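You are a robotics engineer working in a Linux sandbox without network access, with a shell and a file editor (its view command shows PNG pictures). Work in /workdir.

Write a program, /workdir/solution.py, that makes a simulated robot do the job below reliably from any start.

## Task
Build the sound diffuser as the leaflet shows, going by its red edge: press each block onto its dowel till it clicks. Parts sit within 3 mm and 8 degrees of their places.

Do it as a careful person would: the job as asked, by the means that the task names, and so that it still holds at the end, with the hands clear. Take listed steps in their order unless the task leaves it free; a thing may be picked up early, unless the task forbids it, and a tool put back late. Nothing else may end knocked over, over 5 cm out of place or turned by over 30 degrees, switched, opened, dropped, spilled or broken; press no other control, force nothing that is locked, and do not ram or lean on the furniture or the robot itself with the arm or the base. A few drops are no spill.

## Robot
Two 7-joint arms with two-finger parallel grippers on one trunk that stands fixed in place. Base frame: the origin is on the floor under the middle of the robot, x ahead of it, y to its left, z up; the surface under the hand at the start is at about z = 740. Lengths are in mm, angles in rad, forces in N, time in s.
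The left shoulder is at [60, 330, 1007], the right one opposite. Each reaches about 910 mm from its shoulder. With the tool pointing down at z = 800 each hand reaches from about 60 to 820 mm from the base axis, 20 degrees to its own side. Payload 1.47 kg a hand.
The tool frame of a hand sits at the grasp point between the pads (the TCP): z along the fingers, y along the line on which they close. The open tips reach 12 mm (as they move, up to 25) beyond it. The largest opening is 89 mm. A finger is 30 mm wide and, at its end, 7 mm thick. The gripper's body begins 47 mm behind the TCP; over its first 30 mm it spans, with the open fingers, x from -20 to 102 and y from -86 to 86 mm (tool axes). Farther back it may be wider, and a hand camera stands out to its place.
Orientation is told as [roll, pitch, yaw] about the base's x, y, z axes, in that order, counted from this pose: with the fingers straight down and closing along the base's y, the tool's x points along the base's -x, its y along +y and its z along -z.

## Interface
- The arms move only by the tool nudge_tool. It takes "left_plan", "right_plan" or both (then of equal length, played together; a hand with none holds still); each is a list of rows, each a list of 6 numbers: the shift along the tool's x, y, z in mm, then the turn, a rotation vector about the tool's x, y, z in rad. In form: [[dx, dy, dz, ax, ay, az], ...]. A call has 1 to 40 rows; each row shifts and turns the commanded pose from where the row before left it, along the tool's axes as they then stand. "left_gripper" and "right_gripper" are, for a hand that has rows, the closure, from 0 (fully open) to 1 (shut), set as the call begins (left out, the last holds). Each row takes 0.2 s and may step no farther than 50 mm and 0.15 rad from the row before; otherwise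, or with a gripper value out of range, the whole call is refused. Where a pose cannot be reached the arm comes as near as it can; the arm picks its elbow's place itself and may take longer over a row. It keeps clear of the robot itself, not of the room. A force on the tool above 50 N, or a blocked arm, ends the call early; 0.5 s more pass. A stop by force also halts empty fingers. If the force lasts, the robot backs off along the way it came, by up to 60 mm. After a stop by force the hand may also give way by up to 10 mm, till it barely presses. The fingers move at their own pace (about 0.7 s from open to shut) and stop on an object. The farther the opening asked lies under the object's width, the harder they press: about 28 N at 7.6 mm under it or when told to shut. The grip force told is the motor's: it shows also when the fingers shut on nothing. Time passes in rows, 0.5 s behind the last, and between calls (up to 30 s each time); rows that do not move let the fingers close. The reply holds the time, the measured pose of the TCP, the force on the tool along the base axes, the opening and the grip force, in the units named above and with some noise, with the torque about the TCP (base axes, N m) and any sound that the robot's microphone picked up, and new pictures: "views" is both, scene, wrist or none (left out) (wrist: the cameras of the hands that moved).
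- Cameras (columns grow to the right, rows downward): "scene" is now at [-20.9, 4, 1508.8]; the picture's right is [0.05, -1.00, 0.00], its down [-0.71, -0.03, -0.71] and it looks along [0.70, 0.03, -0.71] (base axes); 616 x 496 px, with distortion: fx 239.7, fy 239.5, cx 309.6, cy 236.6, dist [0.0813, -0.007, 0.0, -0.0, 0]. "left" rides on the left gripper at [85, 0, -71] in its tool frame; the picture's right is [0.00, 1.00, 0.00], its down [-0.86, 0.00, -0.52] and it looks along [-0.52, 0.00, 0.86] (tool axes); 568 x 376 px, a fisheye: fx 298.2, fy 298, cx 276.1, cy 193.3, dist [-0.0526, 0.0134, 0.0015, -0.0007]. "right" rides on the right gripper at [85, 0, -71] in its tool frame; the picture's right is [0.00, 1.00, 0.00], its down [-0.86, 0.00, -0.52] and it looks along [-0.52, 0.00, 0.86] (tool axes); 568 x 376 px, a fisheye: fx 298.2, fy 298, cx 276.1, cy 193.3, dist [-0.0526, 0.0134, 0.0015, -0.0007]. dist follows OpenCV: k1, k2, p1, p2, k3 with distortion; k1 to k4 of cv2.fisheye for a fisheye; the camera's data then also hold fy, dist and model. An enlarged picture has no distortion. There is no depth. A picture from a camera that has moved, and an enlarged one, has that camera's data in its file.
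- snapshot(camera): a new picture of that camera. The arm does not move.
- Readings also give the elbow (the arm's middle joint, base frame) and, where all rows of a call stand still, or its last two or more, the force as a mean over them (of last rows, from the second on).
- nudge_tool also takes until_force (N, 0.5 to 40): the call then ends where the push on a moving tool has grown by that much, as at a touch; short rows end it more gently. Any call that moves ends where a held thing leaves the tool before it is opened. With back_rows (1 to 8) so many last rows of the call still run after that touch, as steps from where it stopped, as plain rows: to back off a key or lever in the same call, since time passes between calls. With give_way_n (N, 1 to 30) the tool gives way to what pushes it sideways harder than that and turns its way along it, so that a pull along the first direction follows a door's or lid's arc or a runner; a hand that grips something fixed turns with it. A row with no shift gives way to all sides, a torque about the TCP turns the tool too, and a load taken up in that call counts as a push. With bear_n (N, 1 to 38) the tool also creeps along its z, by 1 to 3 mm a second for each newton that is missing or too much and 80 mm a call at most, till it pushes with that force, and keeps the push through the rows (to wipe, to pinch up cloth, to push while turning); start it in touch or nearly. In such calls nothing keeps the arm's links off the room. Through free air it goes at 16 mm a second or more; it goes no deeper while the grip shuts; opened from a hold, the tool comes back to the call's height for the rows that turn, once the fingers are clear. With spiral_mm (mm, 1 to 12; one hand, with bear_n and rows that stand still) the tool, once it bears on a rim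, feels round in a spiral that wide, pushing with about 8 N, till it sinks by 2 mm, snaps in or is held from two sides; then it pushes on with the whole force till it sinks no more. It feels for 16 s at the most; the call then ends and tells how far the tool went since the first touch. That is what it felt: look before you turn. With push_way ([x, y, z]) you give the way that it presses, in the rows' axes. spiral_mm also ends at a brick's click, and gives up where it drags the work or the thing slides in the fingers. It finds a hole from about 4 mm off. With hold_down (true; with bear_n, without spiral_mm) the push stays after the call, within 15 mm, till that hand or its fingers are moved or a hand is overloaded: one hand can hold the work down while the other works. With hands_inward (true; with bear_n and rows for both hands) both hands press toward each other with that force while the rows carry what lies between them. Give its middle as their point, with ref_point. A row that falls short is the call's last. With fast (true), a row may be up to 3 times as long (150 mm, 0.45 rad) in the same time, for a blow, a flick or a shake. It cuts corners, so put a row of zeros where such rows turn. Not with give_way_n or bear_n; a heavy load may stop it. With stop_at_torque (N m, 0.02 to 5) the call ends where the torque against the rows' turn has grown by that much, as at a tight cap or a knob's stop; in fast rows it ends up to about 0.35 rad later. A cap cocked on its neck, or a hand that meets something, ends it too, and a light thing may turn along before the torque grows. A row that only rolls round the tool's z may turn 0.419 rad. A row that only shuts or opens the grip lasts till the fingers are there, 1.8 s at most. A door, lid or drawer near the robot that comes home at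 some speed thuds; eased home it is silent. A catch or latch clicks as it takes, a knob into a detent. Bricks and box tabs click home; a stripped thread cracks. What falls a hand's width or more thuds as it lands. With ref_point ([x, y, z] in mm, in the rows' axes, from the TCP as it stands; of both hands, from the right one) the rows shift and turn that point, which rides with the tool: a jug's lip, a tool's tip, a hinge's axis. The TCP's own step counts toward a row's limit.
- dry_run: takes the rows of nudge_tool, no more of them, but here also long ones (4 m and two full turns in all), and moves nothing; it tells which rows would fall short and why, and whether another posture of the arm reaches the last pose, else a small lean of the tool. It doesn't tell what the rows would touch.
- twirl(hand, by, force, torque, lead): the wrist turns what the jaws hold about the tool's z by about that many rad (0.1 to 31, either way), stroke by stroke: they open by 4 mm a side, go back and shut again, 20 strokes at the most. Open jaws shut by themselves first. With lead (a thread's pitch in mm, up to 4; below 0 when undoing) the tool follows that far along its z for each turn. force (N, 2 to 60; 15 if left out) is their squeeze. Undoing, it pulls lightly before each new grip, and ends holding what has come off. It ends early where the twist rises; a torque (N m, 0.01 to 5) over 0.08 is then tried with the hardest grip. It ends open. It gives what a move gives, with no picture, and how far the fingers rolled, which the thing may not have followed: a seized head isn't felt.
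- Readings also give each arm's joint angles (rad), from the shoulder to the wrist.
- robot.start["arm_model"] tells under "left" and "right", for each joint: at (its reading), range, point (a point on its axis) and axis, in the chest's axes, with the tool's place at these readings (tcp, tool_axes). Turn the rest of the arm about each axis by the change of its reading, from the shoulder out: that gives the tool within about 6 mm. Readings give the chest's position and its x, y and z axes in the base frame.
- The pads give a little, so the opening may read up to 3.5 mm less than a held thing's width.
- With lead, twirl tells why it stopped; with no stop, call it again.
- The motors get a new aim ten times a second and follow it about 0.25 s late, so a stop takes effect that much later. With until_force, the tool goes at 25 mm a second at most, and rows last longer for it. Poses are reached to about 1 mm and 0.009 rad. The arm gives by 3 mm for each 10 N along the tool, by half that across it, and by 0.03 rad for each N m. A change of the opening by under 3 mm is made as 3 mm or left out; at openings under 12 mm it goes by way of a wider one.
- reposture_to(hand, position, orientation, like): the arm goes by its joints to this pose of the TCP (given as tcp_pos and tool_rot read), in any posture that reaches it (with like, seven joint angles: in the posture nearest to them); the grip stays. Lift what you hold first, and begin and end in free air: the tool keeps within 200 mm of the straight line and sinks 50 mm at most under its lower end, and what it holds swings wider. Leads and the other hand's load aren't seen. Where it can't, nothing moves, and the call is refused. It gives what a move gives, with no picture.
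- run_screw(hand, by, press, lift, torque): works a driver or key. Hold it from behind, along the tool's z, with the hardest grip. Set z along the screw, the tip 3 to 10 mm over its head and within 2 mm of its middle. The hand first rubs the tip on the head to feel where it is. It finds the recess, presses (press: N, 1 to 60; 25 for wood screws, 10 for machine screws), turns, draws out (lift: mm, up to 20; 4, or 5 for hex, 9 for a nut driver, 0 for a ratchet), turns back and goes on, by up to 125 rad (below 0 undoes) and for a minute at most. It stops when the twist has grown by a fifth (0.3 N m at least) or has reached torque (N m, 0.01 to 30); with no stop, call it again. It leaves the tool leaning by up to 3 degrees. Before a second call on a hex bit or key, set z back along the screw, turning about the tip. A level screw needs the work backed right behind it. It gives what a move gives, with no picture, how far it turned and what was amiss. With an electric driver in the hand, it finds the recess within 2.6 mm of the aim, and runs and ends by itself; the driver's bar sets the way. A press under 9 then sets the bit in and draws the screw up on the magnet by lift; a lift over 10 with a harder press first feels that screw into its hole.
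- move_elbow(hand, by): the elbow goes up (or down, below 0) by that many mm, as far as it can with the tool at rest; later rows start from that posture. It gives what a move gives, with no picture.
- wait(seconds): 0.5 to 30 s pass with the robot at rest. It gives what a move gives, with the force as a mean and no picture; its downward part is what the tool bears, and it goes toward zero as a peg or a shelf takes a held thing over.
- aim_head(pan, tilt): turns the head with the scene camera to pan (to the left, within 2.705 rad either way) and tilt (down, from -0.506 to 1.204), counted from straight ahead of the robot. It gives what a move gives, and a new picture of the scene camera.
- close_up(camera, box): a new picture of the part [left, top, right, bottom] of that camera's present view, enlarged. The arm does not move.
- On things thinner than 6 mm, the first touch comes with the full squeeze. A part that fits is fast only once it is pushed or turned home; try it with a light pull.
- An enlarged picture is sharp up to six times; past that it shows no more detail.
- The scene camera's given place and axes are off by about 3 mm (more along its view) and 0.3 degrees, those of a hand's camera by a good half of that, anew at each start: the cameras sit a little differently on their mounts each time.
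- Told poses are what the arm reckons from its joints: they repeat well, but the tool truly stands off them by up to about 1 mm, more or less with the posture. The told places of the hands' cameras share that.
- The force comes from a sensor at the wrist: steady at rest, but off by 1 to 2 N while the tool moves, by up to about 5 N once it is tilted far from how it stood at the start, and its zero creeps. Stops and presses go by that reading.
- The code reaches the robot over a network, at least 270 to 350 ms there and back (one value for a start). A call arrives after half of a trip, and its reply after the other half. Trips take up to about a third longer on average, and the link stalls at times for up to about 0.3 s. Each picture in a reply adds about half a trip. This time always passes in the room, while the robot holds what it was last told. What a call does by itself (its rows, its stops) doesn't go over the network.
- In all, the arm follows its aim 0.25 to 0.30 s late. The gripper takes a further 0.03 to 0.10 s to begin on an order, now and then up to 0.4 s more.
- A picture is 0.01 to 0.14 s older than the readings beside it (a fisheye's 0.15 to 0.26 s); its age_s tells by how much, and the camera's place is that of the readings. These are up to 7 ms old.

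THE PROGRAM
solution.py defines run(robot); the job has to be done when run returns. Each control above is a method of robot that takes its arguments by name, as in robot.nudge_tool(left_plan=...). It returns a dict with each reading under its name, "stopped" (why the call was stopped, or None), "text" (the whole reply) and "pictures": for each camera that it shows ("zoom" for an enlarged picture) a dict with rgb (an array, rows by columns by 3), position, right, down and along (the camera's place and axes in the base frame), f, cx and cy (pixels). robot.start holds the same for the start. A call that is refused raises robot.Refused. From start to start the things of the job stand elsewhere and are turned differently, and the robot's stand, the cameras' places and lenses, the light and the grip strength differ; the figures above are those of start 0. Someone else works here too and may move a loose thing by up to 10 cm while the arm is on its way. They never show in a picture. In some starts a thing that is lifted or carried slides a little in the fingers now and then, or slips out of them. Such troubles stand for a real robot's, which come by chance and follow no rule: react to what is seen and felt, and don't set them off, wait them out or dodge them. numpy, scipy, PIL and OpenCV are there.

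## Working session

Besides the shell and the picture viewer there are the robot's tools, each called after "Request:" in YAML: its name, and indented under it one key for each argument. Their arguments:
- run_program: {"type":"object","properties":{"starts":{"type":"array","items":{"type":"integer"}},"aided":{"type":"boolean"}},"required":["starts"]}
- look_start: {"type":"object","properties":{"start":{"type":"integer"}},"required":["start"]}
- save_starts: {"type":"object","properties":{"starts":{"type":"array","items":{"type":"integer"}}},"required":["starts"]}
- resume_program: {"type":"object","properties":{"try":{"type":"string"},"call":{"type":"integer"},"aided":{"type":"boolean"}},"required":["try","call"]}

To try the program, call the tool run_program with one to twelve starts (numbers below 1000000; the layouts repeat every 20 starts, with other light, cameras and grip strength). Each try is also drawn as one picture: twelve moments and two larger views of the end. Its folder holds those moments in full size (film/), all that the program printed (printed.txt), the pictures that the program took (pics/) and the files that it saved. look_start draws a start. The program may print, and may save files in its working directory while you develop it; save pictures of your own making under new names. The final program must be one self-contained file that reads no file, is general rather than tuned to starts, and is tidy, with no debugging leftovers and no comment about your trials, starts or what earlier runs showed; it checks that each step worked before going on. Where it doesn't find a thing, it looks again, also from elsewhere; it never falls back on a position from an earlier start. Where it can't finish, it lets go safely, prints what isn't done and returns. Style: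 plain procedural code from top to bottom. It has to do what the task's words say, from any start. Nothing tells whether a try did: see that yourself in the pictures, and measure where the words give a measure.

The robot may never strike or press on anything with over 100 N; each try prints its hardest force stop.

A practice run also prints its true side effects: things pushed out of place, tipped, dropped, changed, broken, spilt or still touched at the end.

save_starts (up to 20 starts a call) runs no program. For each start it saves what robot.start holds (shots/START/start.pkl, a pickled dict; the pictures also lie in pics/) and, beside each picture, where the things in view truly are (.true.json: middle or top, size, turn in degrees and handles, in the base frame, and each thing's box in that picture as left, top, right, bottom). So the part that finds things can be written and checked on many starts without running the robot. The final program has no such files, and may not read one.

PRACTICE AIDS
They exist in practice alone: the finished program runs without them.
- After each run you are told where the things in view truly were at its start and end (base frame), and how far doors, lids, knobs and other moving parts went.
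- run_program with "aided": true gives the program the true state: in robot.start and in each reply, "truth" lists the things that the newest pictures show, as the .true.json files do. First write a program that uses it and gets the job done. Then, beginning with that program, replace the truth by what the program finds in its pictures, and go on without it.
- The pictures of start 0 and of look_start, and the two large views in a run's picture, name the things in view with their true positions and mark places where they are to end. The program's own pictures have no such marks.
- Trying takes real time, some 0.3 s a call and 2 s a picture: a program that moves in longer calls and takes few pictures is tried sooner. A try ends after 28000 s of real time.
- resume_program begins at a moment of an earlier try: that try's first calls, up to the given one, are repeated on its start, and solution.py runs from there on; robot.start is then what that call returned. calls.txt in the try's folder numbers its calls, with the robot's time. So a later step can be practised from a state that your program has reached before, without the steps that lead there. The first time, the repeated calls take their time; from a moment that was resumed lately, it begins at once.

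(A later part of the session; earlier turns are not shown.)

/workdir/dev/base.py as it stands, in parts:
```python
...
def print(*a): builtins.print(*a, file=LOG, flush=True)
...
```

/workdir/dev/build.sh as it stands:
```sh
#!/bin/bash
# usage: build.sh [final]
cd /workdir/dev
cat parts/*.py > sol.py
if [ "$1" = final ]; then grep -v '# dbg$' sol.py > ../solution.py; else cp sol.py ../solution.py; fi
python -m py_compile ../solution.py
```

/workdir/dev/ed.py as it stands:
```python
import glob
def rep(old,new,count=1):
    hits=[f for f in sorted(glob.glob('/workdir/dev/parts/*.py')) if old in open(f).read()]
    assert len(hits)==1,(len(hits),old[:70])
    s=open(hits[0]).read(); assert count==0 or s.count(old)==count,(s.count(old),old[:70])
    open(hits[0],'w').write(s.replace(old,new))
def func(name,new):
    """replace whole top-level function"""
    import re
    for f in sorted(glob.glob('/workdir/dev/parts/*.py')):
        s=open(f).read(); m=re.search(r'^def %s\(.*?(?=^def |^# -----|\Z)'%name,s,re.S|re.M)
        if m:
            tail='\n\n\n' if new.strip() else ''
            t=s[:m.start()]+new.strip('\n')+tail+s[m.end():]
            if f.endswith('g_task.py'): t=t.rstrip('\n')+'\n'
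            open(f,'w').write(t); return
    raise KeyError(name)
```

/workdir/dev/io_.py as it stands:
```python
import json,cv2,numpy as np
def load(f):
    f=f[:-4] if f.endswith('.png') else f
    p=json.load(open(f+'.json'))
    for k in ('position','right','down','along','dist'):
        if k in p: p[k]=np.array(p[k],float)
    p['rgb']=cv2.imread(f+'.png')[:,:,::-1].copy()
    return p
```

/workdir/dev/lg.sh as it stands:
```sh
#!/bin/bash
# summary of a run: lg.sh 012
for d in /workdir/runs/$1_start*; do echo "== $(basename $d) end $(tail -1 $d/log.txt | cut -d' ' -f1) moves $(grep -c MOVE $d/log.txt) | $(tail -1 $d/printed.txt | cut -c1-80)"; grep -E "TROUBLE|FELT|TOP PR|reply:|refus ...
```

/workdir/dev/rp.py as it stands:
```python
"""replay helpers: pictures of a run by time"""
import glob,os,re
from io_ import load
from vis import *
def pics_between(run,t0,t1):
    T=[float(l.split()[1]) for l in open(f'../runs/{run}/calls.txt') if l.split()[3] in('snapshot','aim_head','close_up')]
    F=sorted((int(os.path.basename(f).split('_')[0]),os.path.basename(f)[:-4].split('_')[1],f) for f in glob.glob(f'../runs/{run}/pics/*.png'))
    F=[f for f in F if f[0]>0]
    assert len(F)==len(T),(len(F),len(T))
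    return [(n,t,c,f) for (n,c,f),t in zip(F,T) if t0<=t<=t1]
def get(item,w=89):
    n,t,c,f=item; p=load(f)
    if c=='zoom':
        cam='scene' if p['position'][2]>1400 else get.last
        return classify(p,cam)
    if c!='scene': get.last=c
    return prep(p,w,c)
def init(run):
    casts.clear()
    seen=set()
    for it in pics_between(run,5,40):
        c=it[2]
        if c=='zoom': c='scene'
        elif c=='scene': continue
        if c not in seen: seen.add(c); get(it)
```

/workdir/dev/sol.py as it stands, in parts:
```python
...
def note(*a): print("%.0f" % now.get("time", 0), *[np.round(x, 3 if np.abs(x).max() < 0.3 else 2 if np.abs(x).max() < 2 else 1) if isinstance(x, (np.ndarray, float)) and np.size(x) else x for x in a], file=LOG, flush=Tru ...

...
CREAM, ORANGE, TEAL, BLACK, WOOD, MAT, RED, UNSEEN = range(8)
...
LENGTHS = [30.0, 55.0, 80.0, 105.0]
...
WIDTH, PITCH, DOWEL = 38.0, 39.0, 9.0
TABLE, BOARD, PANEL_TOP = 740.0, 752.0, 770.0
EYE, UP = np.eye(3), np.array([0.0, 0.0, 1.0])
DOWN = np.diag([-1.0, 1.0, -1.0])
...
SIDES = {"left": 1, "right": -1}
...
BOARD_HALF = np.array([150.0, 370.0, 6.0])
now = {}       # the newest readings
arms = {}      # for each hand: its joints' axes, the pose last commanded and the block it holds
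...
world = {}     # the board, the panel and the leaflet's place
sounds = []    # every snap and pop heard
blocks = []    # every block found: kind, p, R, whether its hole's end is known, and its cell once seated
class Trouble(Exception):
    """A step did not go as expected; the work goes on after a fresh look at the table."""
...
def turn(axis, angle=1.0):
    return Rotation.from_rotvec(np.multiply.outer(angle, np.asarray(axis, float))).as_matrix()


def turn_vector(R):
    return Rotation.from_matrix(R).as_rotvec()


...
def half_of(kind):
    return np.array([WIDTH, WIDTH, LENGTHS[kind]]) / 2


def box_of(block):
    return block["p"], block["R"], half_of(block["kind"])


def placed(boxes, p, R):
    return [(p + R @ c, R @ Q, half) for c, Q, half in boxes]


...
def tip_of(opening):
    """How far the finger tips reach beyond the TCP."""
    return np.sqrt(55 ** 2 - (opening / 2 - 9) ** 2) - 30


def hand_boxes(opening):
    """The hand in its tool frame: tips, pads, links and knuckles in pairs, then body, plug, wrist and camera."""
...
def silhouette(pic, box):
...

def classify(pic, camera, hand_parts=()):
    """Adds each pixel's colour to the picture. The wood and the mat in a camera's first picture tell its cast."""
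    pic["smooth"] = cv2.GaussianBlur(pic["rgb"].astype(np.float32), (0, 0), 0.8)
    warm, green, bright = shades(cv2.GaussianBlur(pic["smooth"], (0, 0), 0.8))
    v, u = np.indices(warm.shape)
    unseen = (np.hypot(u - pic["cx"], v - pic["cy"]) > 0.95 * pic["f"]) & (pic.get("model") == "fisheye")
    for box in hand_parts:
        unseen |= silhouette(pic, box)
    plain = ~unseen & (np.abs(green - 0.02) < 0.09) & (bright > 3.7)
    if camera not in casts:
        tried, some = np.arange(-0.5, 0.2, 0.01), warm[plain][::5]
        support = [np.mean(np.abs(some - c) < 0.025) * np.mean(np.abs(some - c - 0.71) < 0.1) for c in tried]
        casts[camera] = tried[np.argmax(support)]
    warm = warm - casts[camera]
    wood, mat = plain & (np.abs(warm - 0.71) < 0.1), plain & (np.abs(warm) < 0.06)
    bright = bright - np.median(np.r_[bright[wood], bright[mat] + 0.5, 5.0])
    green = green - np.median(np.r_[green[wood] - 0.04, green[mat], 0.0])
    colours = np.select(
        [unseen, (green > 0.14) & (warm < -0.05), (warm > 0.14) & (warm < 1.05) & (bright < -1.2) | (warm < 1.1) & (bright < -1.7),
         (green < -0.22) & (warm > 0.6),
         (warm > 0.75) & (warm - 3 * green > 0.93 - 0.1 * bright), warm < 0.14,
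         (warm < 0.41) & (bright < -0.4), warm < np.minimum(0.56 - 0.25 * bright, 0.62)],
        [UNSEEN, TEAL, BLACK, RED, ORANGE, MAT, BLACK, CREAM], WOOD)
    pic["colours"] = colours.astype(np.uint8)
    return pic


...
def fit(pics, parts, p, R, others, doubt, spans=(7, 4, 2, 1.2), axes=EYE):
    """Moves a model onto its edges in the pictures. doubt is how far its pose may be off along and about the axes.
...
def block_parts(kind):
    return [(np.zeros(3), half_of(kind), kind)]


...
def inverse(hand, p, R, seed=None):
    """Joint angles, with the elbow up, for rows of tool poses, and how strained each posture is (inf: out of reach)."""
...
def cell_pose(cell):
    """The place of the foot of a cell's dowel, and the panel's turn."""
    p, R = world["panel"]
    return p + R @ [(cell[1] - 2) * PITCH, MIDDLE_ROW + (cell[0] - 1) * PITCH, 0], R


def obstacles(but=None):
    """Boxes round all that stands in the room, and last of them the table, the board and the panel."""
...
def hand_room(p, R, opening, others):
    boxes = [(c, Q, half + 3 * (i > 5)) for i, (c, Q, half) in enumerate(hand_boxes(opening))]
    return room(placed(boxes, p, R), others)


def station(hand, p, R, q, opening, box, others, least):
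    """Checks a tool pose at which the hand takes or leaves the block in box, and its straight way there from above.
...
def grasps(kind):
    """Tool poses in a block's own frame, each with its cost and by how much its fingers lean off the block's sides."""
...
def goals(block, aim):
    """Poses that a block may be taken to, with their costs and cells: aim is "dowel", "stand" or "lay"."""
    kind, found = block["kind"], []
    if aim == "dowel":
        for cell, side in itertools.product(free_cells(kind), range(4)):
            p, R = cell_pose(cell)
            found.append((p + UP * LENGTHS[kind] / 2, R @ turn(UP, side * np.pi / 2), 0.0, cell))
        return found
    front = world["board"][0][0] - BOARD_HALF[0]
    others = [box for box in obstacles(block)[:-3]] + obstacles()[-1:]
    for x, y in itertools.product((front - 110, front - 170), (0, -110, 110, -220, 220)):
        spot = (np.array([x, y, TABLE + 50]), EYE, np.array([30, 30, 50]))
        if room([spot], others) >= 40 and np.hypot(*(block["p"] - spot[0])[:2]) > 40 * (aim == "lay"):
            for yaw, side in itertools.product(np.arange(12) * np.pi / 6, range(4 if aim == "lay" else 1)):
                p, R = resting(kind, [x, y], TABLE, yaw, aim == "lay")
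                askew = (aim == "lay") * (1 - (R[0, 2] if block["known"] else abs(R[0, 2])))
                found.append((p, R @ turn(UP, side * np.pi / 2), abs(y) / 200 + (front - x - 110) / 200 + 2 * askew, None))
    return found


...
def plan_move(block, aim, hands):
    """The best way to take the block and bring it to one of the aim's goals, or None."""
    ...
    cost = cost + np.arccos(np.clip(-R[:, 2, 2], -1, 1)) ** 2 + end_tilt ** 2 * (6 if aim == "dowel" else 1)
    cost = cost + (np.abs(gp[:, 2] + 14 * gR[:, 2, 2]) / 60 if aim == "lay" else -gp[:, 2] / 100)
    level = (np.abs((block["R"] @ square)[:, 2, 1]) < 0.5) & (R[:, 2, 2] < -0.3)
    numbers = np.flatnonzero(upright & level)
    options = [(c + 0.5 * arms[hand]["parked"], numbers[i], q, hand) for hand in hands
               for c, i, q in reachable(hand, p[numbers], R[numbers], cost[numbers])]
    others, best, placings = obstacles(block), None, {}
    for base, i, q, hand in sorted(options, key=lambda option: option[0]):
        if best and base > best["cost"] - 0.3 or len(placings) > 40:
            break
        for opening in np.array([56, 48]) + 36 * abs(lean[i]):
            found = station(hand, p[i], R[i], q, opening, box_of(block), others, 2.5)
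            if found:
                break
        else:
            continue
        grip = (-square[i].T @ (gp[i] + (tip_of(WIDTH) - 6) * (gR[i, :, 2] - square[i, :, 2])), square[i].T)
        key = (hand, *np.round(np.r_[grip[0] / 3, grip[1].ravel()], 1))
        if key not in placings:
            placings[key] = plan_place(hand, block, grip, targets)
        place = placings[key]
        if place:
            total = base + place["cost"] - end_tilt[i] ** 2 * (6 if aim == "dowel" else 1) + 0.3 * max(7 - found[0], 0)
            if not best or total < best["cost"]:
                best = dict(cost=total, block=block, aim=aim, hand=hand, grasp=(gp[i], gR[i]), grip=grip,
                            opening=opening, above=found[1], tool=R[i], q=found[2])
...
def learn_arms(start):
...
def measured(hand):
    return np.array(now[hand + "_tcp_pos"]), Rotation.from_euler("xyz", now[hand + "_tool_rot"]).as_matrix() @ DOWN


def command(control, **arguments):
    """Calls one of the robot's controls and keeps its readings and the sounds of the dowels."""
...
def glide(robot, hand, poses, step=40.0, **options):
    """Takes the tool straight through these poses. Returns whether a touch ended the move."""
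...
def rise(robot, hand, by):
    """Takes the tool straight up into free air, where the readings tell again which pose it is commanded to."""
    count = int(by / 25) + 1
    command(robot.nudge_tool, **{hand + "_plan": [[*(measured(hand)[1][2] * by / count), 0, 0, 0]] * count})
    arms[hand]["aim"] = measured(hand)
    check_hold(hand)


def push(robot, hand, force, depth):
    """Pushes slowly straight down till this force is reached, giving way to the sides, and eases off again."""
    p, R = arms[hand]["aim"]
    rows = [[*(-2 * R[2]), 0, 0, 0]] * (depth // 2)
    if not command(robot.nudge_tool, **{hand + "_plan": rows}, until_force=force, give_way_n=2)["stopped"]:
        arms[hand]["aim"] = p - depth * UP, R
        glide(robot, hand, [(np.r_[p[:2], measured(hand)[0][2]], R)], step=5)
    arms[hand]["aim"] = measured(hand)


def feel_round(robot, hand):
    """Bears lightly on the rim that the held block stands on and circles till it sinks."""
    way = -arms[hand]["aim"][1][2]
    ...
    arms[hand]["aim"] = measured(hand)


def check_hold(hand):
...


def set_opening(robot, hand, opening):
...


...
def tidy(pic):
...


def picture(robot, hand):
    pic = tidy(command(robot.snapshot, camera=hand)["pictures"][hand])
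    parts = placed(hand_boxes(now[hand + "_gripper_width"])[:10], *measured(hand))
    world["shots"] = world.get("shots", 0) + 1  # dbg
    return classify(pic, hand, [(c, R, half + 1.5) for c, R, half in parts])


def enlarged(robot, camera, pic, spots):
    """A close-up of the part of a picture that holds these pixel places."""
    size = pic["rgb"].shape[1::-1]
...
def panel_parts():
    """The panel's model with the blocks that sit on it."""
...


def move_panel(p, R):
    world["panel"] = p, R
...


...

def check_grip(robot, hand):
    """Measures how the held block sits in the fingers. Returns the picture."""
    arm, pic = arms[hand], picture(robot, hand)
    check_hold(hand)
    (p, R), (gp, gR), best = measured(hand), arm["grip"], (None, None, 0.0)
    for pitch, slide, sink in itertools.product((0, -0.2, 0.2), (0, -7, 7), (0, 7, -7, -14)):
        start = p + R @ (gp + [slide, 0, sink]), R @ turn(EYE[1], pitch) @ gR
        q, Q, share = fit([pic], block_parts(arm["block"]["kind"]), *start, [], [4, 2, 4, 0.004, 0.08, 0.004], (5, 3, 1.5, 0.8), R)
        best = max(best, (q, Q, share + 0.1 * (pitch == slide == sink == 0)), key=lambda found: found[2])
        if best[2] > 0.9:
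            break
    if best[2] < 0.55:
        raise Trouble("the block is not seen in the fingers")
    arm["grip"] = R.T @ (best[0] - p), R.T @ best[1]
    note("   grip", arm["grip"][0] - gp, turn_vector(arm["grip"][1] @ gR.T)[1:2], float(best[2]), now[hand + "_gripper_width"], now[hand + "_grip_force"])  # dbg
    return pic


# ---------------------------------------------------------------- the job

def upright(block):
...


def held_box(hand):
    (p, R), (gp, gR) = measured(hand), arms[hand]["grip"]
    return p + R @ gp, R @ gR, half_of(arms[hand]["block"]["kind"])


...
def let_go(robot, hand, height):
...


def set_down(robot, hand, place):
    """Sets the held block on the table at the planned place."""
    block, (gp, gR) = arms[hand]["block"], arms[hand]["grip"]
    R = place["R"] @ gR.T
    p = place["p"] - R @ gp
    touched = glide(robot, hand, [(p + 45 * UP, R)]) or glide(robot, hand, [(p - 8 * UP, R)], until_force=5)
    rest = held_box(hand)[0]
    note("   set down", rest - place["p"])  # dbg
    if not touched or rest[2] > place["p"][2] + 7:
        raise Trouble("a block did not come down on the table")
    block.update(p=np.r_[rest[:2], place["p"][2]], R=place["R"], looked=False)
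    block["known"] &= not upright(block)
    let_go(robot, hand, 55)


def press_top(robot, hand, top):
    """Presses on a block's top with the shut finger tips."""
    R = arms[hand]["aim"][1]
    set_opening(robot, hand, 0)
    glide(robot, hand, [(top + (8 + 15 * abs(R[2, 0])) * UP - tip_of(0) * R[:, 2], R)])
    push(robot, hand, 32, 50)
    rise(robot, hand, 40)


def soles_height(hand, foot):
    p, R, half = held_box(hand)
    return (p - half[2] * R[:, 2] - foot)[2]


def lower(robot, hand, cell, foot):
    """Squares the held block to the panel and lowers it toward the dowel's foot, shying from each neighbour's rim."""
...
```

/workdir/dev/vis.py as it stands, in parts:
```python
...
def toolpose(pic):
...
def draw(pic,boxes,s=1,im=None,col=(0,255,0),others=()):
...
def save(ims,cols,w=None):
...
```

View /workdir/dev/m.png

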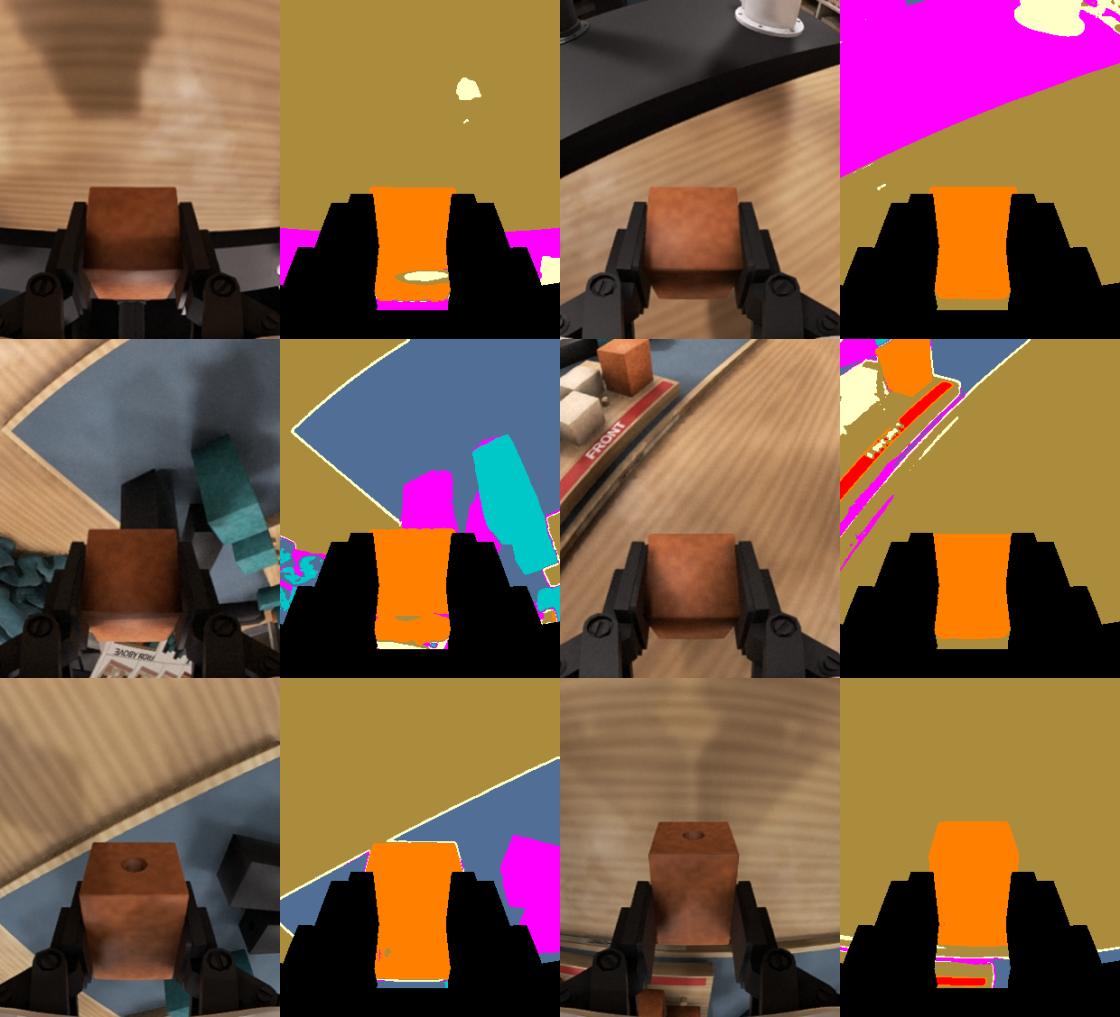

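```bash
cd /workdir/dev; cat > t_grip.py <<'EOF'
from rp import *
import sys,pickle,time
def grips(run):
    kind=None
    for l in open(f'../runs/{run}/log.txt'):
        w=l.split()
        if w[1]=='MOVE': kind=int(w[2])
        if w[1]=='grip': yield float(w[0]),kind
if __name__=='__main__':
    out=[]
    for run in sys.argv[1:]:
        init(run); A=pics_between(run,0,1e9)
        for t,kind in list(grips(run)):
            i=[a for a in A if a[1]<=t+0.6 and a[2] in('left','right')][-1]
            pic=classify(load(i[3]),i[2]); p,R=toolpose(pic)
            gp,gR,cost,lean=grasps(kind); res=[]
            for a,B,c,l in zip(gp,gR,cost,lean):
                if l==0 and c==0 and B[1,1]>0.9 and B[2,2]<0.3 and abs(round(np.degrees(np.arctan2(B[0,2],B[2,2])))%20)<1:
                    q,Q,share=fit([pic],block_parts(kind),p+R@(-B.T@a),R@B.T,[],[4,2,4,.004,.12,.004],(5,3,1.5,.8),R)
                    g=R.T@(q-p); z=(R.T@Q)[:,2]
                    res.append((share,g[0],g[2],np.arctan2(z[0],-z[2]),q,Q))
            res.sort(key=lambda r:-r[0]); b=res[0]
            other=[r for r in res if np.hypot(r[1]-b[1],r[2]-b[2])>4 or abs(np.sin(r[3]-b[3]))>.1]
            out.append((run,t,kind,i,b,other[0][0]))
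    pickle.dump(out,open('grips_%s.pkl'%sys.argv[1],'wb'))
EOF
(time python t_grip.py 012_start29 012_start26) 2>&1 | grep -E "real|Error" & python t_grip.py 012_start21 012_start0; wait
cat > t1.py <<'EOF'
from rp import *
import pickle
G=pickle.load(open('grips_012_start29.pkl','rb'))+pickle.load(open('grips_012_start21.pkl','rb'))
for k in range(4):
    s=np.array([(g[4][0],g[5]) for g in G if g[2]==k]); print(k,len(s),'best',np.percentile(s[:,0],[0,10,50]).round(2),'rival',np.percentile(s[:,1],[50,90,100]).round(2),'margin',np.percentile(s[:,0]-s[:,1],[0,5,10,50]).round(2))
G.sort(key=lambda g:g[4][0]-g[5]); ims=[]
for run,t,kind,i,b,o in G[:18]:
    im=draw(load(i[3]),[(b[4],b[5],half_of(kind))])[:,150:420].copy(); cv2.putText(im,'%s %d %.2f %.2f'%(run[-2:],t,b[0],o),(3,15),0,.55,(0,255,255),1); ims.append(im)
save(ims,6,200)
EOF
rm -f m.png; python t1.py
```

```text
real	0m46.338s
0 24 best [0.18 0.55 0.98] rival [0.93 0.98 1.  ] margin [0.   0.   0.01 0.04]
1 90 best [0.32 0.93 0.98] rival [0.73 0.81 0.95] margin [0.   0.04 0.06 0.25]
2 30 best [0.36 0.88 0.98] rival [0.66 0.76 0.79] margin [0.01 0.08 0.2  0.28]
3 105 best [0.32 0.93 0.99] rival [0.6  0.73 0.78] margin [0.01 0.08 0.21 0.38]
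```

View /workdir/dev/m.png

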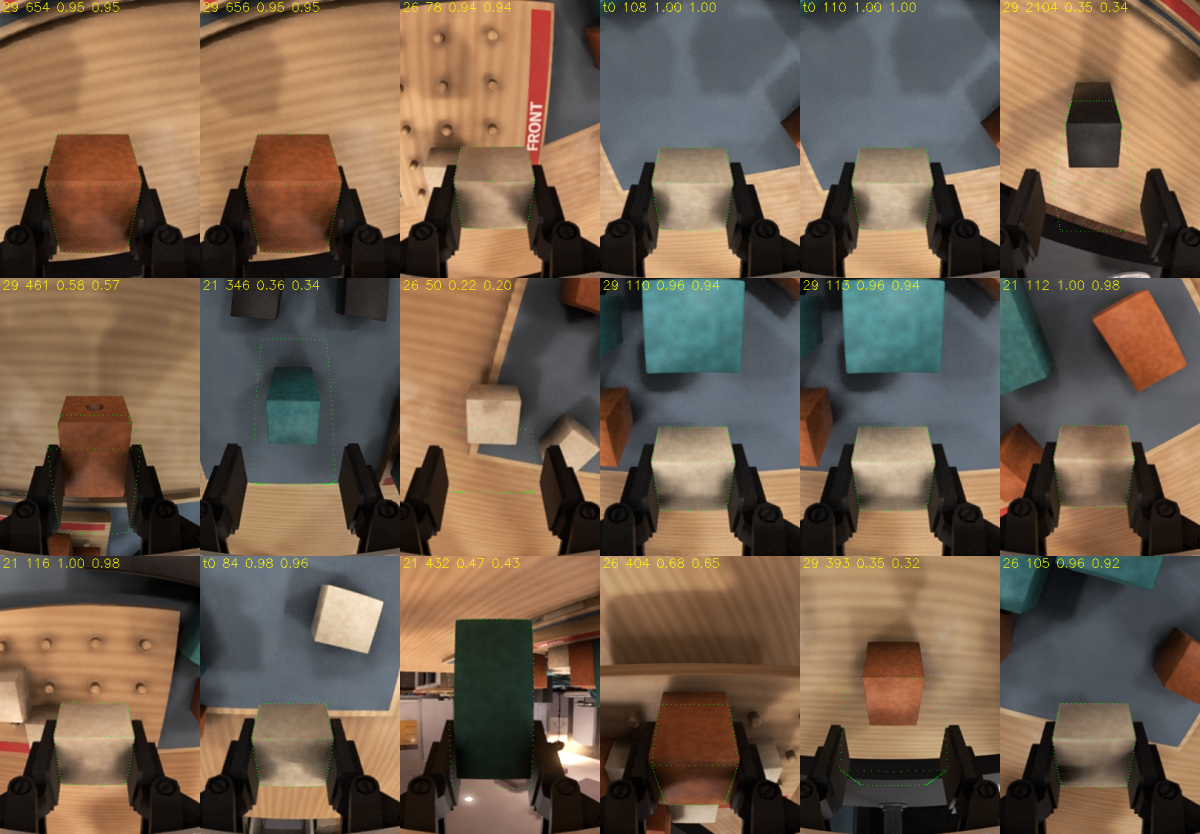

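```bash
cd /workdir/runs; awk '$1>1000' 012_start29/log.txt | grep -E "MOVE|TROUBLE|pushed|survey|reply|lowered" | cut -c1-130 | head -32; awk '$1>=1030 && $1<1050' 012_start29/log.txt | cut -c1-130; grep -E "pushed" 012_start21/log.txt | cut -c1-90
```

```text
1023    lowered to 5.9 [55, 30, 30, 0] [-0.5 -0.   5.9] [-0.1  0.8  2.8]
1030      reply: None ['heard: pop']
1030 TROUBLE the left hand was stopped: None
1064 survey [643.2 -84.4 770. ] 0.76 shift [-3.   4.9  0. ] 15 3:777,-220,770 3:821,118,771 3:442,0,792
1108 survey [643.5 -84.7 770. ] 0.68 shift [-2.8  4.6  0. ] 15 3:777,-221,771 3:822,118,771 3:444,-1,792
1108 MOVE 3 [444  -1 792] [-0.  0.  1.]  dowel right 0.193 tilt 0 lean 0 end 0 room 9.0 open 56 (0, 3) cpu 1.5
1140    lowered to 5.4 [55, 30, 30, 0] [-0.9  0.5  5.3] [-0.9 -0.4 -1.6]
1143    pushed -1.25 [-0.11 -0.93] [-5.  -1.4  0.5] ['snap']
1146 MOVE 3 [ 777 -221  771] [ 0.6  0.8 -0. ]  lay right 0.97 tilt 0 lean 0 end 0 room 9.0 open 56 None cpu 0.5
1152 MOVE 3 [823 119 771] [-0.8  0.6  0. ]  lay left 1.7 tilt 20 lean 0 end 0 room 6.8 open 56 None cpu 0.8
1162 MOVE 3 [ 779 -222  771] [ 0.6  0.8 -0. ] known lay right 1.43 tilt 10 lean 0 end 0 room 7.3 open 56 None cpu 0.9
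1195 MOVE 3 [443  -1 759] [ 0.9 -0.5  0. ] known stand right 1.93 tilt 20 lean 0 end 70 room 6.8 open 56 None cpu 0.3
1223 MOVE 3 [443   0 792] [0. 0. 1.]  dowel right -0.297 tilt 0 lean 0 end 0 room 9.0 open 56 (1, 2) cpu 0.1
1247    lowered to 2.3 [30, 30, 55, 30] [ 0.  -0.4  2.3] [-1.  -0.1 -1. ]
1250    pushed -1.31 [ 0.4  -0.58] [-2.7 -0.8 -0.3] ['snap']
1253 MOVE 3 [828 115 771] [ 0.8 -0.6 -0. ] known lay left 1.96 tilt 20 lean 0 end 0 room 6.8 open 56 None cpu 0.4
1284 MOVE 3 [443   0 759] [0.9 0.5 0. ] known stand left 1.93 tilt 20 lean 0 end 70 room 6.8 open 56 None cpu 0.5
1313 MOVE 3 [443   0 792] [0. 0. 1.]  stand left -0.37 tilt 0 lean 0 end 0 room 9.0 open 56 None cpu 1.1
1337 MOVE 3 [443   0 792] [0. 0. 1.]  stand left -0.37 tilt 0 lean 0 end 0 room 9.0 open 56 None cpu 1.2
1358 MOVE 3 [443  -1 792] [0. 0. 1.]  stand left -0.37 tilt 0 lean 0 end 0 room 9.0 open 56 None cpu 1.1
1378 MOVE 3 [444   0 792] [0. 0. 1.]  stand left -0.37 tilt 0 lean 0 end 0 room 9.0 open 56 None cpu 1.1
1400 MOVE 3 [443   0 792] [0. 0. 1.]  stand left -0.37 tilt 0 lean 0 end 0 room 9.0 open 56 None cpu 1.1
1421 MOVE 3 [443   0 792] [0. 0. 1.]  stand left -0.37 tilt 0 lean 0 end 0 room 9.0 open 56 None cpu 1.0
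1442 MOVE 3 [443   0 792] [0. 0. 1.]  stand left -0.37 tilt 0 lean 0 end 0 room 9.0 open 56 None cpu 1.1
1463 MOVE 3 [442   0 792] [0. 0. 1.]  stand left -0.37 tilt 0 lean 0 end 0 room 9.0 open 56 None cpu 1.1
1474      reply: stopped in row 3 (left hand): the held thing left the tool; the commanded pose is now the measured one []
1474 TROUBLE the left hand was stopped: stopped in row 3 (left hand): the held thing left the tool; the commanded pose is now the 
1494 survey [643.5 -84.4 770. ] 0.78 shift [-3.1  4.7  0. ] 15 3:439,3,792
1540 survey [643.6 -84.6 770. ] 0.74 shift [-3.1  4.5  0. ] 15 3:443,0,792
1540 MOVE 3 [443   1 792] [-0.  0.  1.]  stand left 0.14 tilt 0 lean 0 end 0 room 9.0 open 56 None cpu 1.2
1569 MOVE 3 [444   0 792] [0. 0. 1.]  stand left -0.37 tilt 0 lean 0 end 0 room 9.0 open 56 None cpu 1.1
1590 MOVE 3 [444  -1 792] [0. 0. 1.]  stand left -0.37 tilt 0 lean 0 end 0 room 9.0 open 56 None cpu 1.2
1030      reply: None ['heard: pop']
1030 TROUBLE the left hand was stopped: None
1032    travel left [441.6   0.1 914.7] stops 2 room -4.6
1036    grip [  0.3   0.5 -12. ] [-0.013] 1.0 38.1 27.0
1041    set down [-0.1 -0.8 -6.2]
1044    travel left [654.8  51.  993.5] stops 1 room 22.2
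1047    travel left [647.2 203.  993.1] stops 1 room 40.0
64    pushed 0.72 [0.85 0.38] [0.4 0.5 0.6] ['snap']
94    pushed -0.123 [-0.84 -0.23] [-0.3  0.   0.8] ['snap']
124    pushed -0.06 [ 1.69 -0.34] [0.4 0.1 0.3] ['snap']
148    pushed 0.081 [0.028 0.291] [-1.   0.6  0.6] ['snap']
174    pushed -0.281 [-0.23  0.52] [ 0.   0.3 -0.3] ['snap']
235    pushed -0.95 [0.25 0.48] [-0.1  0.4 -0.1] ['snap']
303    pushed 0.268 [-0.59  0.42] [-0.4  0.5  0.8] ['snap']
330    pushed -0.267 [-0.78  0.02] [-3.6  0.9  1.9] ['snap']
359    pushed 0.096 [-0.46 -0.54] [-4.4  2.   1.5] ['snap']
466    pushed -1.15 [ 0.61 -0.95] [-2.4 -0.6  0.9] ['snap']
556    pushed -0.61 [ 1.42 -0.07] [-3.7 -0.8  1. ] ['snap']
586    pushed -0.85 [ 0.29 -0.9 ] [0.1 0.5 0. ] ['snap']
667    pushed -0.36 [0.53 0.02] [-0.1  0.2  0.5] ['snap']
735    pushed 0.26 [ 0.8  -0.13] [-2.2 -1.2  0.5] ['snap']
823    pushed -2.1 [0.31 0.86] [-2.  -0.1  0.9] ['snap']
```

```bash
cd /workdir/dev; cat t_plan.py | head -50; ls ../shots | tr '\n' ' '
```

```text
from ds import data,truth_blocks,STARTS
from vis import *
import time,sys,pickle,os
def layout(s):
    f=f'lay{s}.pkl'
    if not os.path.exists(f):
        casts.clear(); P,T=data(s); sc=[prep(P[i]) for i in (4,5)]; hs=[prep(P[i]) for i in (9,8,17,16)]
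        a=find_panel(sc); b=fit(hs,PANEL_PARTS,*a,[],[10,10,0,0,0,.1],(10,6,3,2))
        for p in sc: p['position']=p['position']+(b[0]-a[0])
        world['board']=find_board(sc); world['panel']=b[:2]; world['figure']=read_figure(prep(P[7])); world['leaflet']=find_leaflet(prep(P[3]))[1]
        pickle.dump((dict(world),count_blocks(sc+hs,[])),open(f,'wb'))
    return pickle.load(open(f,'rb'))
st=pickle.load(open('/workdir/shots/0/start.pkl','rb')); now.update(st); learn_arms(st)
rng=np.random.default_rng(0)
for s in [int(a) for a in sys.argv[1:]] or STARTS:
    w,B=layout(s); world.update(w); blocks[:]=B; out=[]; t0=time.time(); n=0
    for b in blocks:
        if b['R'][2,2]<.5 and rng.random()<.5: b['R']=b['R']@turn(EYE[0],np.pi)
    for kind in range(4):
        for b in [b for b in blocks if b['kind']==kind]:
            for k in range(4):
                stand=b['R'][2,2]>.7
                for aim in (['dowel','stand'] if stand else ['stand','lay']):
                    m=plan_move(b,aim,SIDES)
                    if m: break
                if not m: print('  FAIL',kind,b['p'].round(),b['R'][:,2].round(1)); b['p']=b['p']+[0,0,-500]; break
                pl=plan_place(m['hand'],b,m['grip'],goals(b,aim)); n+=1
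                if m['cost']>3.5 or aim=='lay' or k>1 or len(sys.argv)==2: print('  ',kind,b['p'].round(),aim,m['hand'],round(m['cost'],1),*m['info'])
                b.update(p=pl['p'],R=pl['R'],cell=pl['cell'])
                for h in SIDES: arms[h]['parked']=h!=m['hand']
                if b['cell']: break
    print(s,'moves',n,'time %.0f'%(time.time()-t0))
0 1 10 11 12 13 14 15 16 17 18 19 2 3 4 5 6 7 8 9 
```

```bash
cd /workdir/dev; ls ../shots/9 ../shots/9/pics | head -12 | tr '\n' ' '; cat > t_reach.py <<'EOF'
from vis import *
import pickle,json,glob,sys
st=pickle.load(open('/workdir/shots/0/start.pkl','rb')); now.update(st); learn_arms(st)
w,B=pickle.load(open('lay29.pkl','rb')); world.update(w)
def panel_of(s):
    for f in sorted(glob.glob(f'/workdir/shots/{s}/pics/*scene*.true.json')):
        T=json.load(open(f)); T=T if isinstance(T,list) else T['things']
        for t in T:
            if 'panel' in t['name']: return t
for s in [int(a) for a in sys.argv[1:]] or range(20):
    t=panel_of(s); c=np.array(t['centre']); yaw=np.radians([v for k,v in t.items() if 'yaw' in k or 'turn' in k][0])
    world['panel']=(np.r_[c[:2],770],turn(UP,yaw)); world['board']=(np.array([max(c[0]+40,650),c[1],746]),EYE,BOARD_HALF)
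    world['leaflet']=(np.array([world['board'][0][0]+340,c[1]+200,860]),EYE,np.array([50,150,125]))
    out=[]
    for cell in np.ndindex(3,5):
        k=world['figure'][cell]
        blocks[:]=[dict(kind=world['figure'][o],cell=o) for o in np.ndindex(3,5) if o!=cell and world['figure'][o]<=k]; move_panel(*world['panel'])
        b=dict(kind=k,cell=None,known=True,p=np.array([world['board'][0][0]-260,0,740+LENGTHS[k]/2]),R=turn(UP,0.5)); blocks.append(b)
        m=plan_move(b,'dowel',SIDES)
        out.append('--' if not m else '%2s'%m['info'][0].split()[5])
    print('%2d'%s,c[:2].round(),round(np.degrees(yaw)),' '.join(out))
EOF
python t_reach.py
```

```text
../shots/9: pics start.pkl  ../shots/9/pics: 000_left.json 000_left.png 000_left.true.json 000_right.json 000_right.png 000_right.true.json 000_scene.json  0 [616. -50.] -90  0  0  0  0  0  0  0  0  0  0  0 10  0  0  0
 1 [617. -94.] -91  0  0  0  0  0  0  0  0  0  0  0  0  0  0  0
 2 [ 616. -100.] -90  0  0  0  0  0  0  0  0  0  0  0  0  0  0  0
 3 [616. -50.] -90  0  0  0  0  0  0  0  0  0  0  0 10  0  0  0
 4 [616. -50.] -90  0  0  0  0  0  0  0  0  0  0  0 10  0  0  0
 5 [618.  61.] -91  0  0  0  0  0  0  0  0  0  0  0  0  0  0  0
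 6 [596.   2.] -25  0  0  0  0  0  0  0  0  0  0  0  0  0  0 10
 7 [618.   8.] -90  0  0  0  0  0  0  0  0  0  0  0  0  0  0  0
 8 [ 608. -141.] -89  0  0  0  0  0  0  0  0  0  0  0  0  0  0  0
 9 [647. -88.] -91  0  0  0  0  0  0  0  0  0  0 10 --  0  0  0
10 [595. -36.] -89  0  0  0  0  0  0  0  0  0  0  0  0  0  0  0
11 [614. -30.] -91  0  0  0  0  0  0  0  0  0  0  0 10  0  0  0
12 [618.   1.] -6  0  0  0  0  0  0  0  0  0 10  0  0  0  0 10
13 [609. -44.] -89  0  0  0  0  0  0  0  0  0  0  0 10  0  0  0
14 [586. -35.] -173  0  0  0  0  0  0  0  0  0  0  0  0  0  0  0
15 [613. -67.] -92  0  0  0  0  0  0  0  0  0  0  0  0  0  0  0
16 [604.  81.] -93  0  0  0  0  0  0  0  0  0  0  0  0  0  0  0
17 [616. -50.] -90  0  0  0  0  0  0  0  0  0  0  0 10  0  0  0
18 [586. -40.] 174  0  0  0  0  0  0  0  0  0  0  0  0  0  0  0
19 [614. -47.] -90  0  0  0  0  0  0  0  0  0  0  0 10  0  0  0
```

```bash
cd /workdir/dev; cat > t1.py <<'EOF'
import sys; sys.argv=['x','9']
exec(open('t_reach.py').read())
cell=(2,1); k=3
blocks[:]=[dict(kind=world['figure'][o],cell=o) for o in np.ndindex(3,5) if o!=cell]; move_panel(*world['panel'])
b=dict(kind=k,cell=None,known=True,p=np.array([440,0,792.]),R=EYE); blocks.append(b); others=obstacles(b)
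foot,P=cell_pose(cell); print(foot)
for hand in SIDES:
  for tilt in (0,10,20,30,-10,-20,-30):
    for side in range(4):
        R=P@turn(UP,side*np.pi/2)@DOWN@turn(EYE[1],np.radians(tilt)); p=foot+UP*(105-10)+R[:,2]*(10-tip_of(38))
        q,s=inverse(hand,p[None],R[None])
        if s[0]<np.inf:
            box=(foot+UP*52.5,P,half_of(3)-[4,4,0])
            up=[inverse(hand,(p+h*UP)[None],R[None],q[0])[1][0]<np.inf for h in (60,90,120)]
            print(hand,tilt,side,'z',R[:,2].round(1),'q',q[0].round(2),'room %.1f'%hand_room(p,R,50,others+[box]),np.array(up)*1,station(hand,p,R,q[0],50,box,others,3.0) is not None)
EOF
python t1.py
```

```text
 9 [647. -88.] -91  0  0  0  0  0  0  0  0  0  0 10 --  0  0  0
[695.17340937 -49.83492919 770.        ]
left 10 3 z [ 0.2 -0.  -1. ] q [ 0.57  1.    0.    0.82 -0.1   1.17  0.58] room 2.0 [0 0 0] False
left 20 2 z [-0.  -0.3 -0.9] q [ 0.44  0.99  0.    0.86  0.35  1.16 -1.26] room 3.0 [1 0 0] False
left 20 3 z [ 0.3 -0.  -0.9] q [ 0.59  0.82  0.    1.2  -0.25  0.84  0.71] room -0.6 [1 1 1] False
left 30 2 z [-0.  -0.5 -0.9] q [ 0.4   0.92  0.    1.04  0.56  1.05 -1.44] room 2.7 [1 1 1] False
left 30 3 z [ 0.5 -0.  -0.9] q [ 0.59  0.73  0.    1.42 -0.5   0.6   0.94] room -3.7 [1 1 1] False
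left -10 1 z [ 0.2 -0.  -1. ] q [ 0.57  1.    0.    0.82 -0.1   1.17 -2.56] room 2.0 [0 0 0] False
left -20 0 z [-0.  -0.3 -0.9] q [0.44 0.99 0.   0.86 0.35 1.16 1.88] room 3.0 [1 0 0] False
left -20 1 z [ 0.3 -0.  -0.9] q [ 0.59  0.82  0.    1.2  -0.25  0.84 -2.43] room -0.6 [1 1 1] False
left -30 0 z [-0.  -0.5 -0.9] q [0.4  0.92 0.   1.04 0.56 1.05 1.7 ] room 2.7 [1 1 1] False
left -30 1 z [ 0.5 -0.  -0.9] q [ 0.59  0.73  0.    1.42 -0.5   0.6  -2.2 ] room -3.7 [1 1 1] False
right 0 0 z [ 0.  0. -1.] q [ 0.42  0.94  0.    0.89  0.    1.31 -1.14] room 4.0 [1 0 0] False
right 0 1 z [ 0.  0. -1.] q [ 0.42  0.94  0.    0.89  0.    1.31 -2.71] room 4.0 [1 0 0] False
right 0 2 z [ 0.  0. -1.] q [0.42 0.94 0.   0.89 0.   1.31 2.  ] room 4.0 [1 0 0] False
right 0 3 z [ 0.  0. -1.] q [0.42 0.94 0.   0.89 0.   1.31 0.43] room 4.0 [1 0 0] False
right 10 0 z [ 0.   0.2 -1. ] q [ 0.36  0.84  0.    1.09  0.18  1.16 -1.26] room 2.0 [1 1 1] False
right 10 3 z [ 0.2 -0.  -1. ] q [ 0.44  0.74  0.    1.28 -0.09  0.97  0.5 ] room 2.0 [1 1 1] False
right 20 0 z [ 0.   0.3 -0.9] q [ 0.31  0.78  0.    1.22  0.38  1.06 -1.41] room -0.6 [1 1 1] False
right 20 3 z [ 0.3 -0.  -0.9] q [ 0.45  0.63  0.    1.53 -0.25  0.69  0.64] room -0.6 [1 1 1] False
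right 30 0 z [ 0.   0.5 -0.9] q [ 0.27  0.75  0.    1.31  0.6   1.01 -1.6 ] room -3.7 [1 1 1] False
right 30 3 z [ 0.5 -0.  -0.9] q [ 0.45  0.56  0.    1.7  -0.53  0.46  0.9 ] room -3.7 [1 1 1] False
right -10 1 z [ 0.2 -0.  -1. ] q [ 0.44  0.74  0.    1.28 -0.09  0.97 -2.64] room 2.0 [1 1 1] False
right -10 2 z [ 0.   0.2 -1. ] q [0.36 0.84 0.   1.09 0.18 1.16 1.88] room 2.0 [1 1 1] False
right -20 1 z [ 0.3 -0.  -0.9] q [ 0.45  0.63  0.    1.53 -0.25  0.69 -2.5 ] room -0.6 [1 1 1] False
right -20 2 z [ 0.   0.3 -0.9] q [0.31 0.78 0.   1.22 0.38 1.06 1.73] room -0.6 [1 1 1] False
right -30 1 z [ 0.5 -0.  -0.9] q [ 0.45  0.56  0.    1.7  -0.53  0.46 -2.24] room -3.7 [1 1 1] False
right -30 2 z [ 0.   0.5 -0.9] q [0.27 0.75 0.   1.31 0.6  1.01 1.55] room -5.4 [1 1 1] False
```

```bash
cd /workdir/dev; cat > e1.py <<'EOF'
from ed import *
rep("key = (hand, *np.round(np.r_[grip[0] / 3, grip[1].ravel()], 1))","key = (hand, *np.round(grip[0] / 2), *np.round(grip[1][:, 2], 1))")
rep("len(placings) > 40","len(placings) > 60")
rep("(green > 0.14) & (warm < -0.05),","(green > 0.14) & (warm < -0.05) | (green > 0.27),")
rep('''def classify(pic, camera, hand_parts=()):''','''def classify(pic, camera):''')
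rep('''    for box in hand_parts:
        unseen |= silhouette(pic, box)
''','')
func('picture','''
def picture(robot, hand):
    """A picture of the hand's camera with the fingers blanked out; under "plain" it holds the same with them."""
    pic = classify(tidy(command(robot.snapshot, camera=hand)["pictures"][hand]), hand)
    colours = pic["colours"].copy()
    for p, R, half in placed(hand_boxes(now[hand + "_gripper_width"])[:10], *measured(hand)):
        colours[silhouette(pic, (p, R, half + 1.5))] = UNSEEN
    return dict(pic, colours=colours, plain=pic)
''')
func('check_grip','''
def check_grip(robot, hand):
    """Measures how the held block sits in the fingers, where it may have slid. Returns the picture."""
    arm, pic = arms[hand], picture(robot, hand)
    check_hold(hand)
    (p, R), (gp, gR), best = measured(hand), arm["grip"], (None, None, 0.0)
    slips = itertools.product((0, -8, 8, -16, 16), (0, 7, -7, 14, 21, -14), (0, -0.2, 0.2))
    for slide, sink, pitch in sorted(slips, key=lambda slip: np.linalg.norm(np.multiply(slip, [1, 1, 50]))):
        start = p + R @ (gp + [slide, 0, sink]), R @ turn(EYE[1], pitch) @ gR
        q, Q, share = fit([pic["plain"]], block_parts(arm["block"]["kind"]), *start, [], [4, 2, 4, 0.004, 0.1, 0.004], (5, 3, 1.5, 0.8), R)
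        best = max(best, (q, Q, share - np.linalg.norm(q - p - R @ gp) / 250), key=lambda found: found[2])
        if best[2] > 0.88:
            break
    if best[2] < 0.45:
        raise Trouble("the block is not seen in the fingers")
    arm["grip"] = R.T @ (best[0] - p), R.T @ best[1]
    note("   grip" if best[2] > 0.8 and np.abs(arm["grip"][0] - gp).max() < 5.5 else "   grip ODD", arm["grip"][0] - gp, turn_vector(arm["grip"][1] @ gR.T)[1:2], float(best[2]), now[hand + "_gripper_width"], now[hand + "_grip_force"])  # dbg
    return pic
''')
func('push','''
def push(robot, hand, force, depth):
    """Pushes slowly straight down till this force is reached, giving way to the sides, and eases off again."""
    p, R = arms[hand]["aim"]
    rows = [[*(-2 * R[2]), 0, 0, 0]] * (depth // 2)
    if not command(robot.nudge_tool, **{hand + "_plan": rows}, until_force=force, give_way_n=2)["stopped"]:
        lag = measured(hand)[0][2] - p[2] + depth
        note("   PUSH RAN OUT", float(lag))  # dbg
        command(robot.nudge_tool, **{hand + "_plan": [[*(lag / 5 * R[2]), 0, 0, 0]] * 5})
    arms[hand]["aim"] = measured(hand)
''')
func('press_top','''
def press_top(robot, hand, top):
    """Presses on a block's top with the shut finger tips till it clicks."""
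    R = arms[hand]["aim"][1]
    tips = R @ [-15 * np.clip(12 * R[2, 0], -1, 1), 0, tip_of(0)]
    set_opening(robot, hand, 0)
    glide(robot, hand, [(top + 8 * UP - tips, R)])
    for force in (26, 36):
        if not clicked():
            push(robot, hand, force, 56)
            note("   top" if clicked() else "   top NO CLICK", force, measured(hand)[0] + tips - top, np.array(now[hand + "_ft_force"]), sounds)  # dbg
    rise(robot, hand, 40)
''')
rep('''def held_box(hand):''','''def clicked():
    return sounds[-1:] == ["snap"]


def held_box(hand):''')
func('seat','''
def engage(robot, hand, cell, pic):
    """Slips the held block onto the dowel of this cell with a light hand. Returns the place of the dowel's foot."""
    for _ in range(3):
        around = [box_of(b) for b in blocks if not b["cell"] and b is not arms[hand]["block"]] + [held_box(hand)]
        p, R, share = fit([pic], panel_parts(), *world["panel"], around, [5, 5, 3, 0.001, 0.001, 0.05], (7, 4, 2, 1.2))
        note("   panel", p - world["panel"][0], turn_vector(R @ world["panel"][1].T)[2:], float(share))  # dbg
        if share < 0.45:
            raise Trouble("the panel is not where it was")
        move_panel(np.r_[p[:2], PANEL_TOP], turn(UP, np.arctan2(R[1, 0], R[0, 0])))
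        foot = np.r_[cell_pose(cell)[0][:2], p[2]]
        start = soles_height(hand, foot)
        lower(robot, hand, cell, foot)
        for _ in range(3):
            if soles_height(hand, foot) < DOWEL + 4:
                push(robot, hand, 10, 24)
                note("   pushed", float(soles_height(hand, foot)), (held_box(hand)[0] - foot)[:2], np.array(now[hand + "_ft_force"]), sounds)  # dbg
            if clicked() or soles_height(hand, foot) < DOWEL / 2:
                break
            feel_round(robot, hand)
            note("   FELT", float(soles_height(hand, foot)), (held_box(hand)[0] - foot)[:2], np.array(now[hand + "_ft_force"]), sounds)  # dbg
        if not clicked():
            check_grip(robot, hand)
        if clicked() or soles_height(hand, foot) < DOWEL / 2:
            return foot
        note("   NOT ON", float(soles_height(hand, foot)))  # dbg
        rise(robot, hand, start - soles_height(hand, foot))
        pic = check_grip(robot, hand)
    raise Trouble("a block did not go onto its dowel")


def seat(robot, hand, cell, pic):
    """Puts the held block onto the dowel of this cell, lets go and presses it till it clicks."""
    block = arms[hand]["block"]
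    length = LENGTHS[block["kind"]]
    sounds.clear()
    try:
        foot = engage(robot, hand, cell, pic)
        block.update(p=cell_pose(cell)[0] + UP * length / 2, R=world["panel"][1], known=True)
        let_go(robot, hand, 32)
        press_top(robot, hand, foot + UP * length)
    finally:
        if clicked():
            block["cell"] = cell
            arms[hand].update(block=None, grip=None)
            move_panel(*world["panel"])
''')
rep('''    rest = held_box(hand)[0]
    note("   set down", rest - place["p"])  # dbg
    if not touched or rest[2] > place["p"][2] + 7:''','''    if abs(held_box(hand)[0][2] - place["p"][2]) > 7:
        check_grip(robot, hand)
    rest = held_box(hand)[0]
    note("   set down", rest - place["p"])  # dbg
    if not touched or rest[2] > place["p"][2] + 9:''')
rep('''np.hypot(*(block["p"] - spot[0])[:2]) > 40 * (aim == "lay"):''','''np.hypot(*(block["p"] - spot[0])[:2]) > 40 * (upright(block) or aim == "lay"):''')
EOF
python e1.py; ./build.sh; sed -i 's/return classify(pic,cam or .h%d.%(pic.get(.cam.,0)),\[(c,Q,h+1.5) for c,Q,h in placed(hand_boxes(w)\[:10\],p,R)\])/return masked(classify(pic,cam or "h%d"%(pic.get("cam",0))),w,p,R)/' vis.py; cat >> vis.py <<'EOF'
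def masked(pic,w,p,R):
    col=pic['colours'].copy()
    for c,Q,h in placed(hand_boxes(w)[:10],p,R): col[silhouette(pic,(c,Q,h+1.5))]=UNSEEN
    return dict(pic,colours=col,plain=pic)
EOF
python t_reach.py 9 0; python t_census.py 2>&1 | grep -E "BAD|Error|Trace" | cut -c1-100; sed -i 's/TROUBLE|FELT|TOP PR|reply:|refused/TROUBLE|FELT|NO CLICK|NOT ON|RAN OUT|ODD|reply:|refused/' lg.sh
```

```text
 9 [647. -88.] -91  0  0  0  0  0  0  0  0  0  0 10 30  0  0  0
 0 [616. -50.] -90  0  0  0  0  0  0  0  0  0  0  0 10  0  0  0
   BAD 0 [592. 224. 767.] False 0 [592. 226. 767.] False 7 0.39
   BAD 0 [587. 255. 767.] False 0 [587. 256. 767.] False 3 0.48
   BAD 3 [758. 148. 771.] True 3 [757. 147. 771.] True 1 0.46
   BAD 1 [728. 290. 771.] True 1 [726. 292. 771.] True 7 0.45
   BAD 0 [557. 309. 767.] False 0 [555. 307. 767.] False 0 0.49
```

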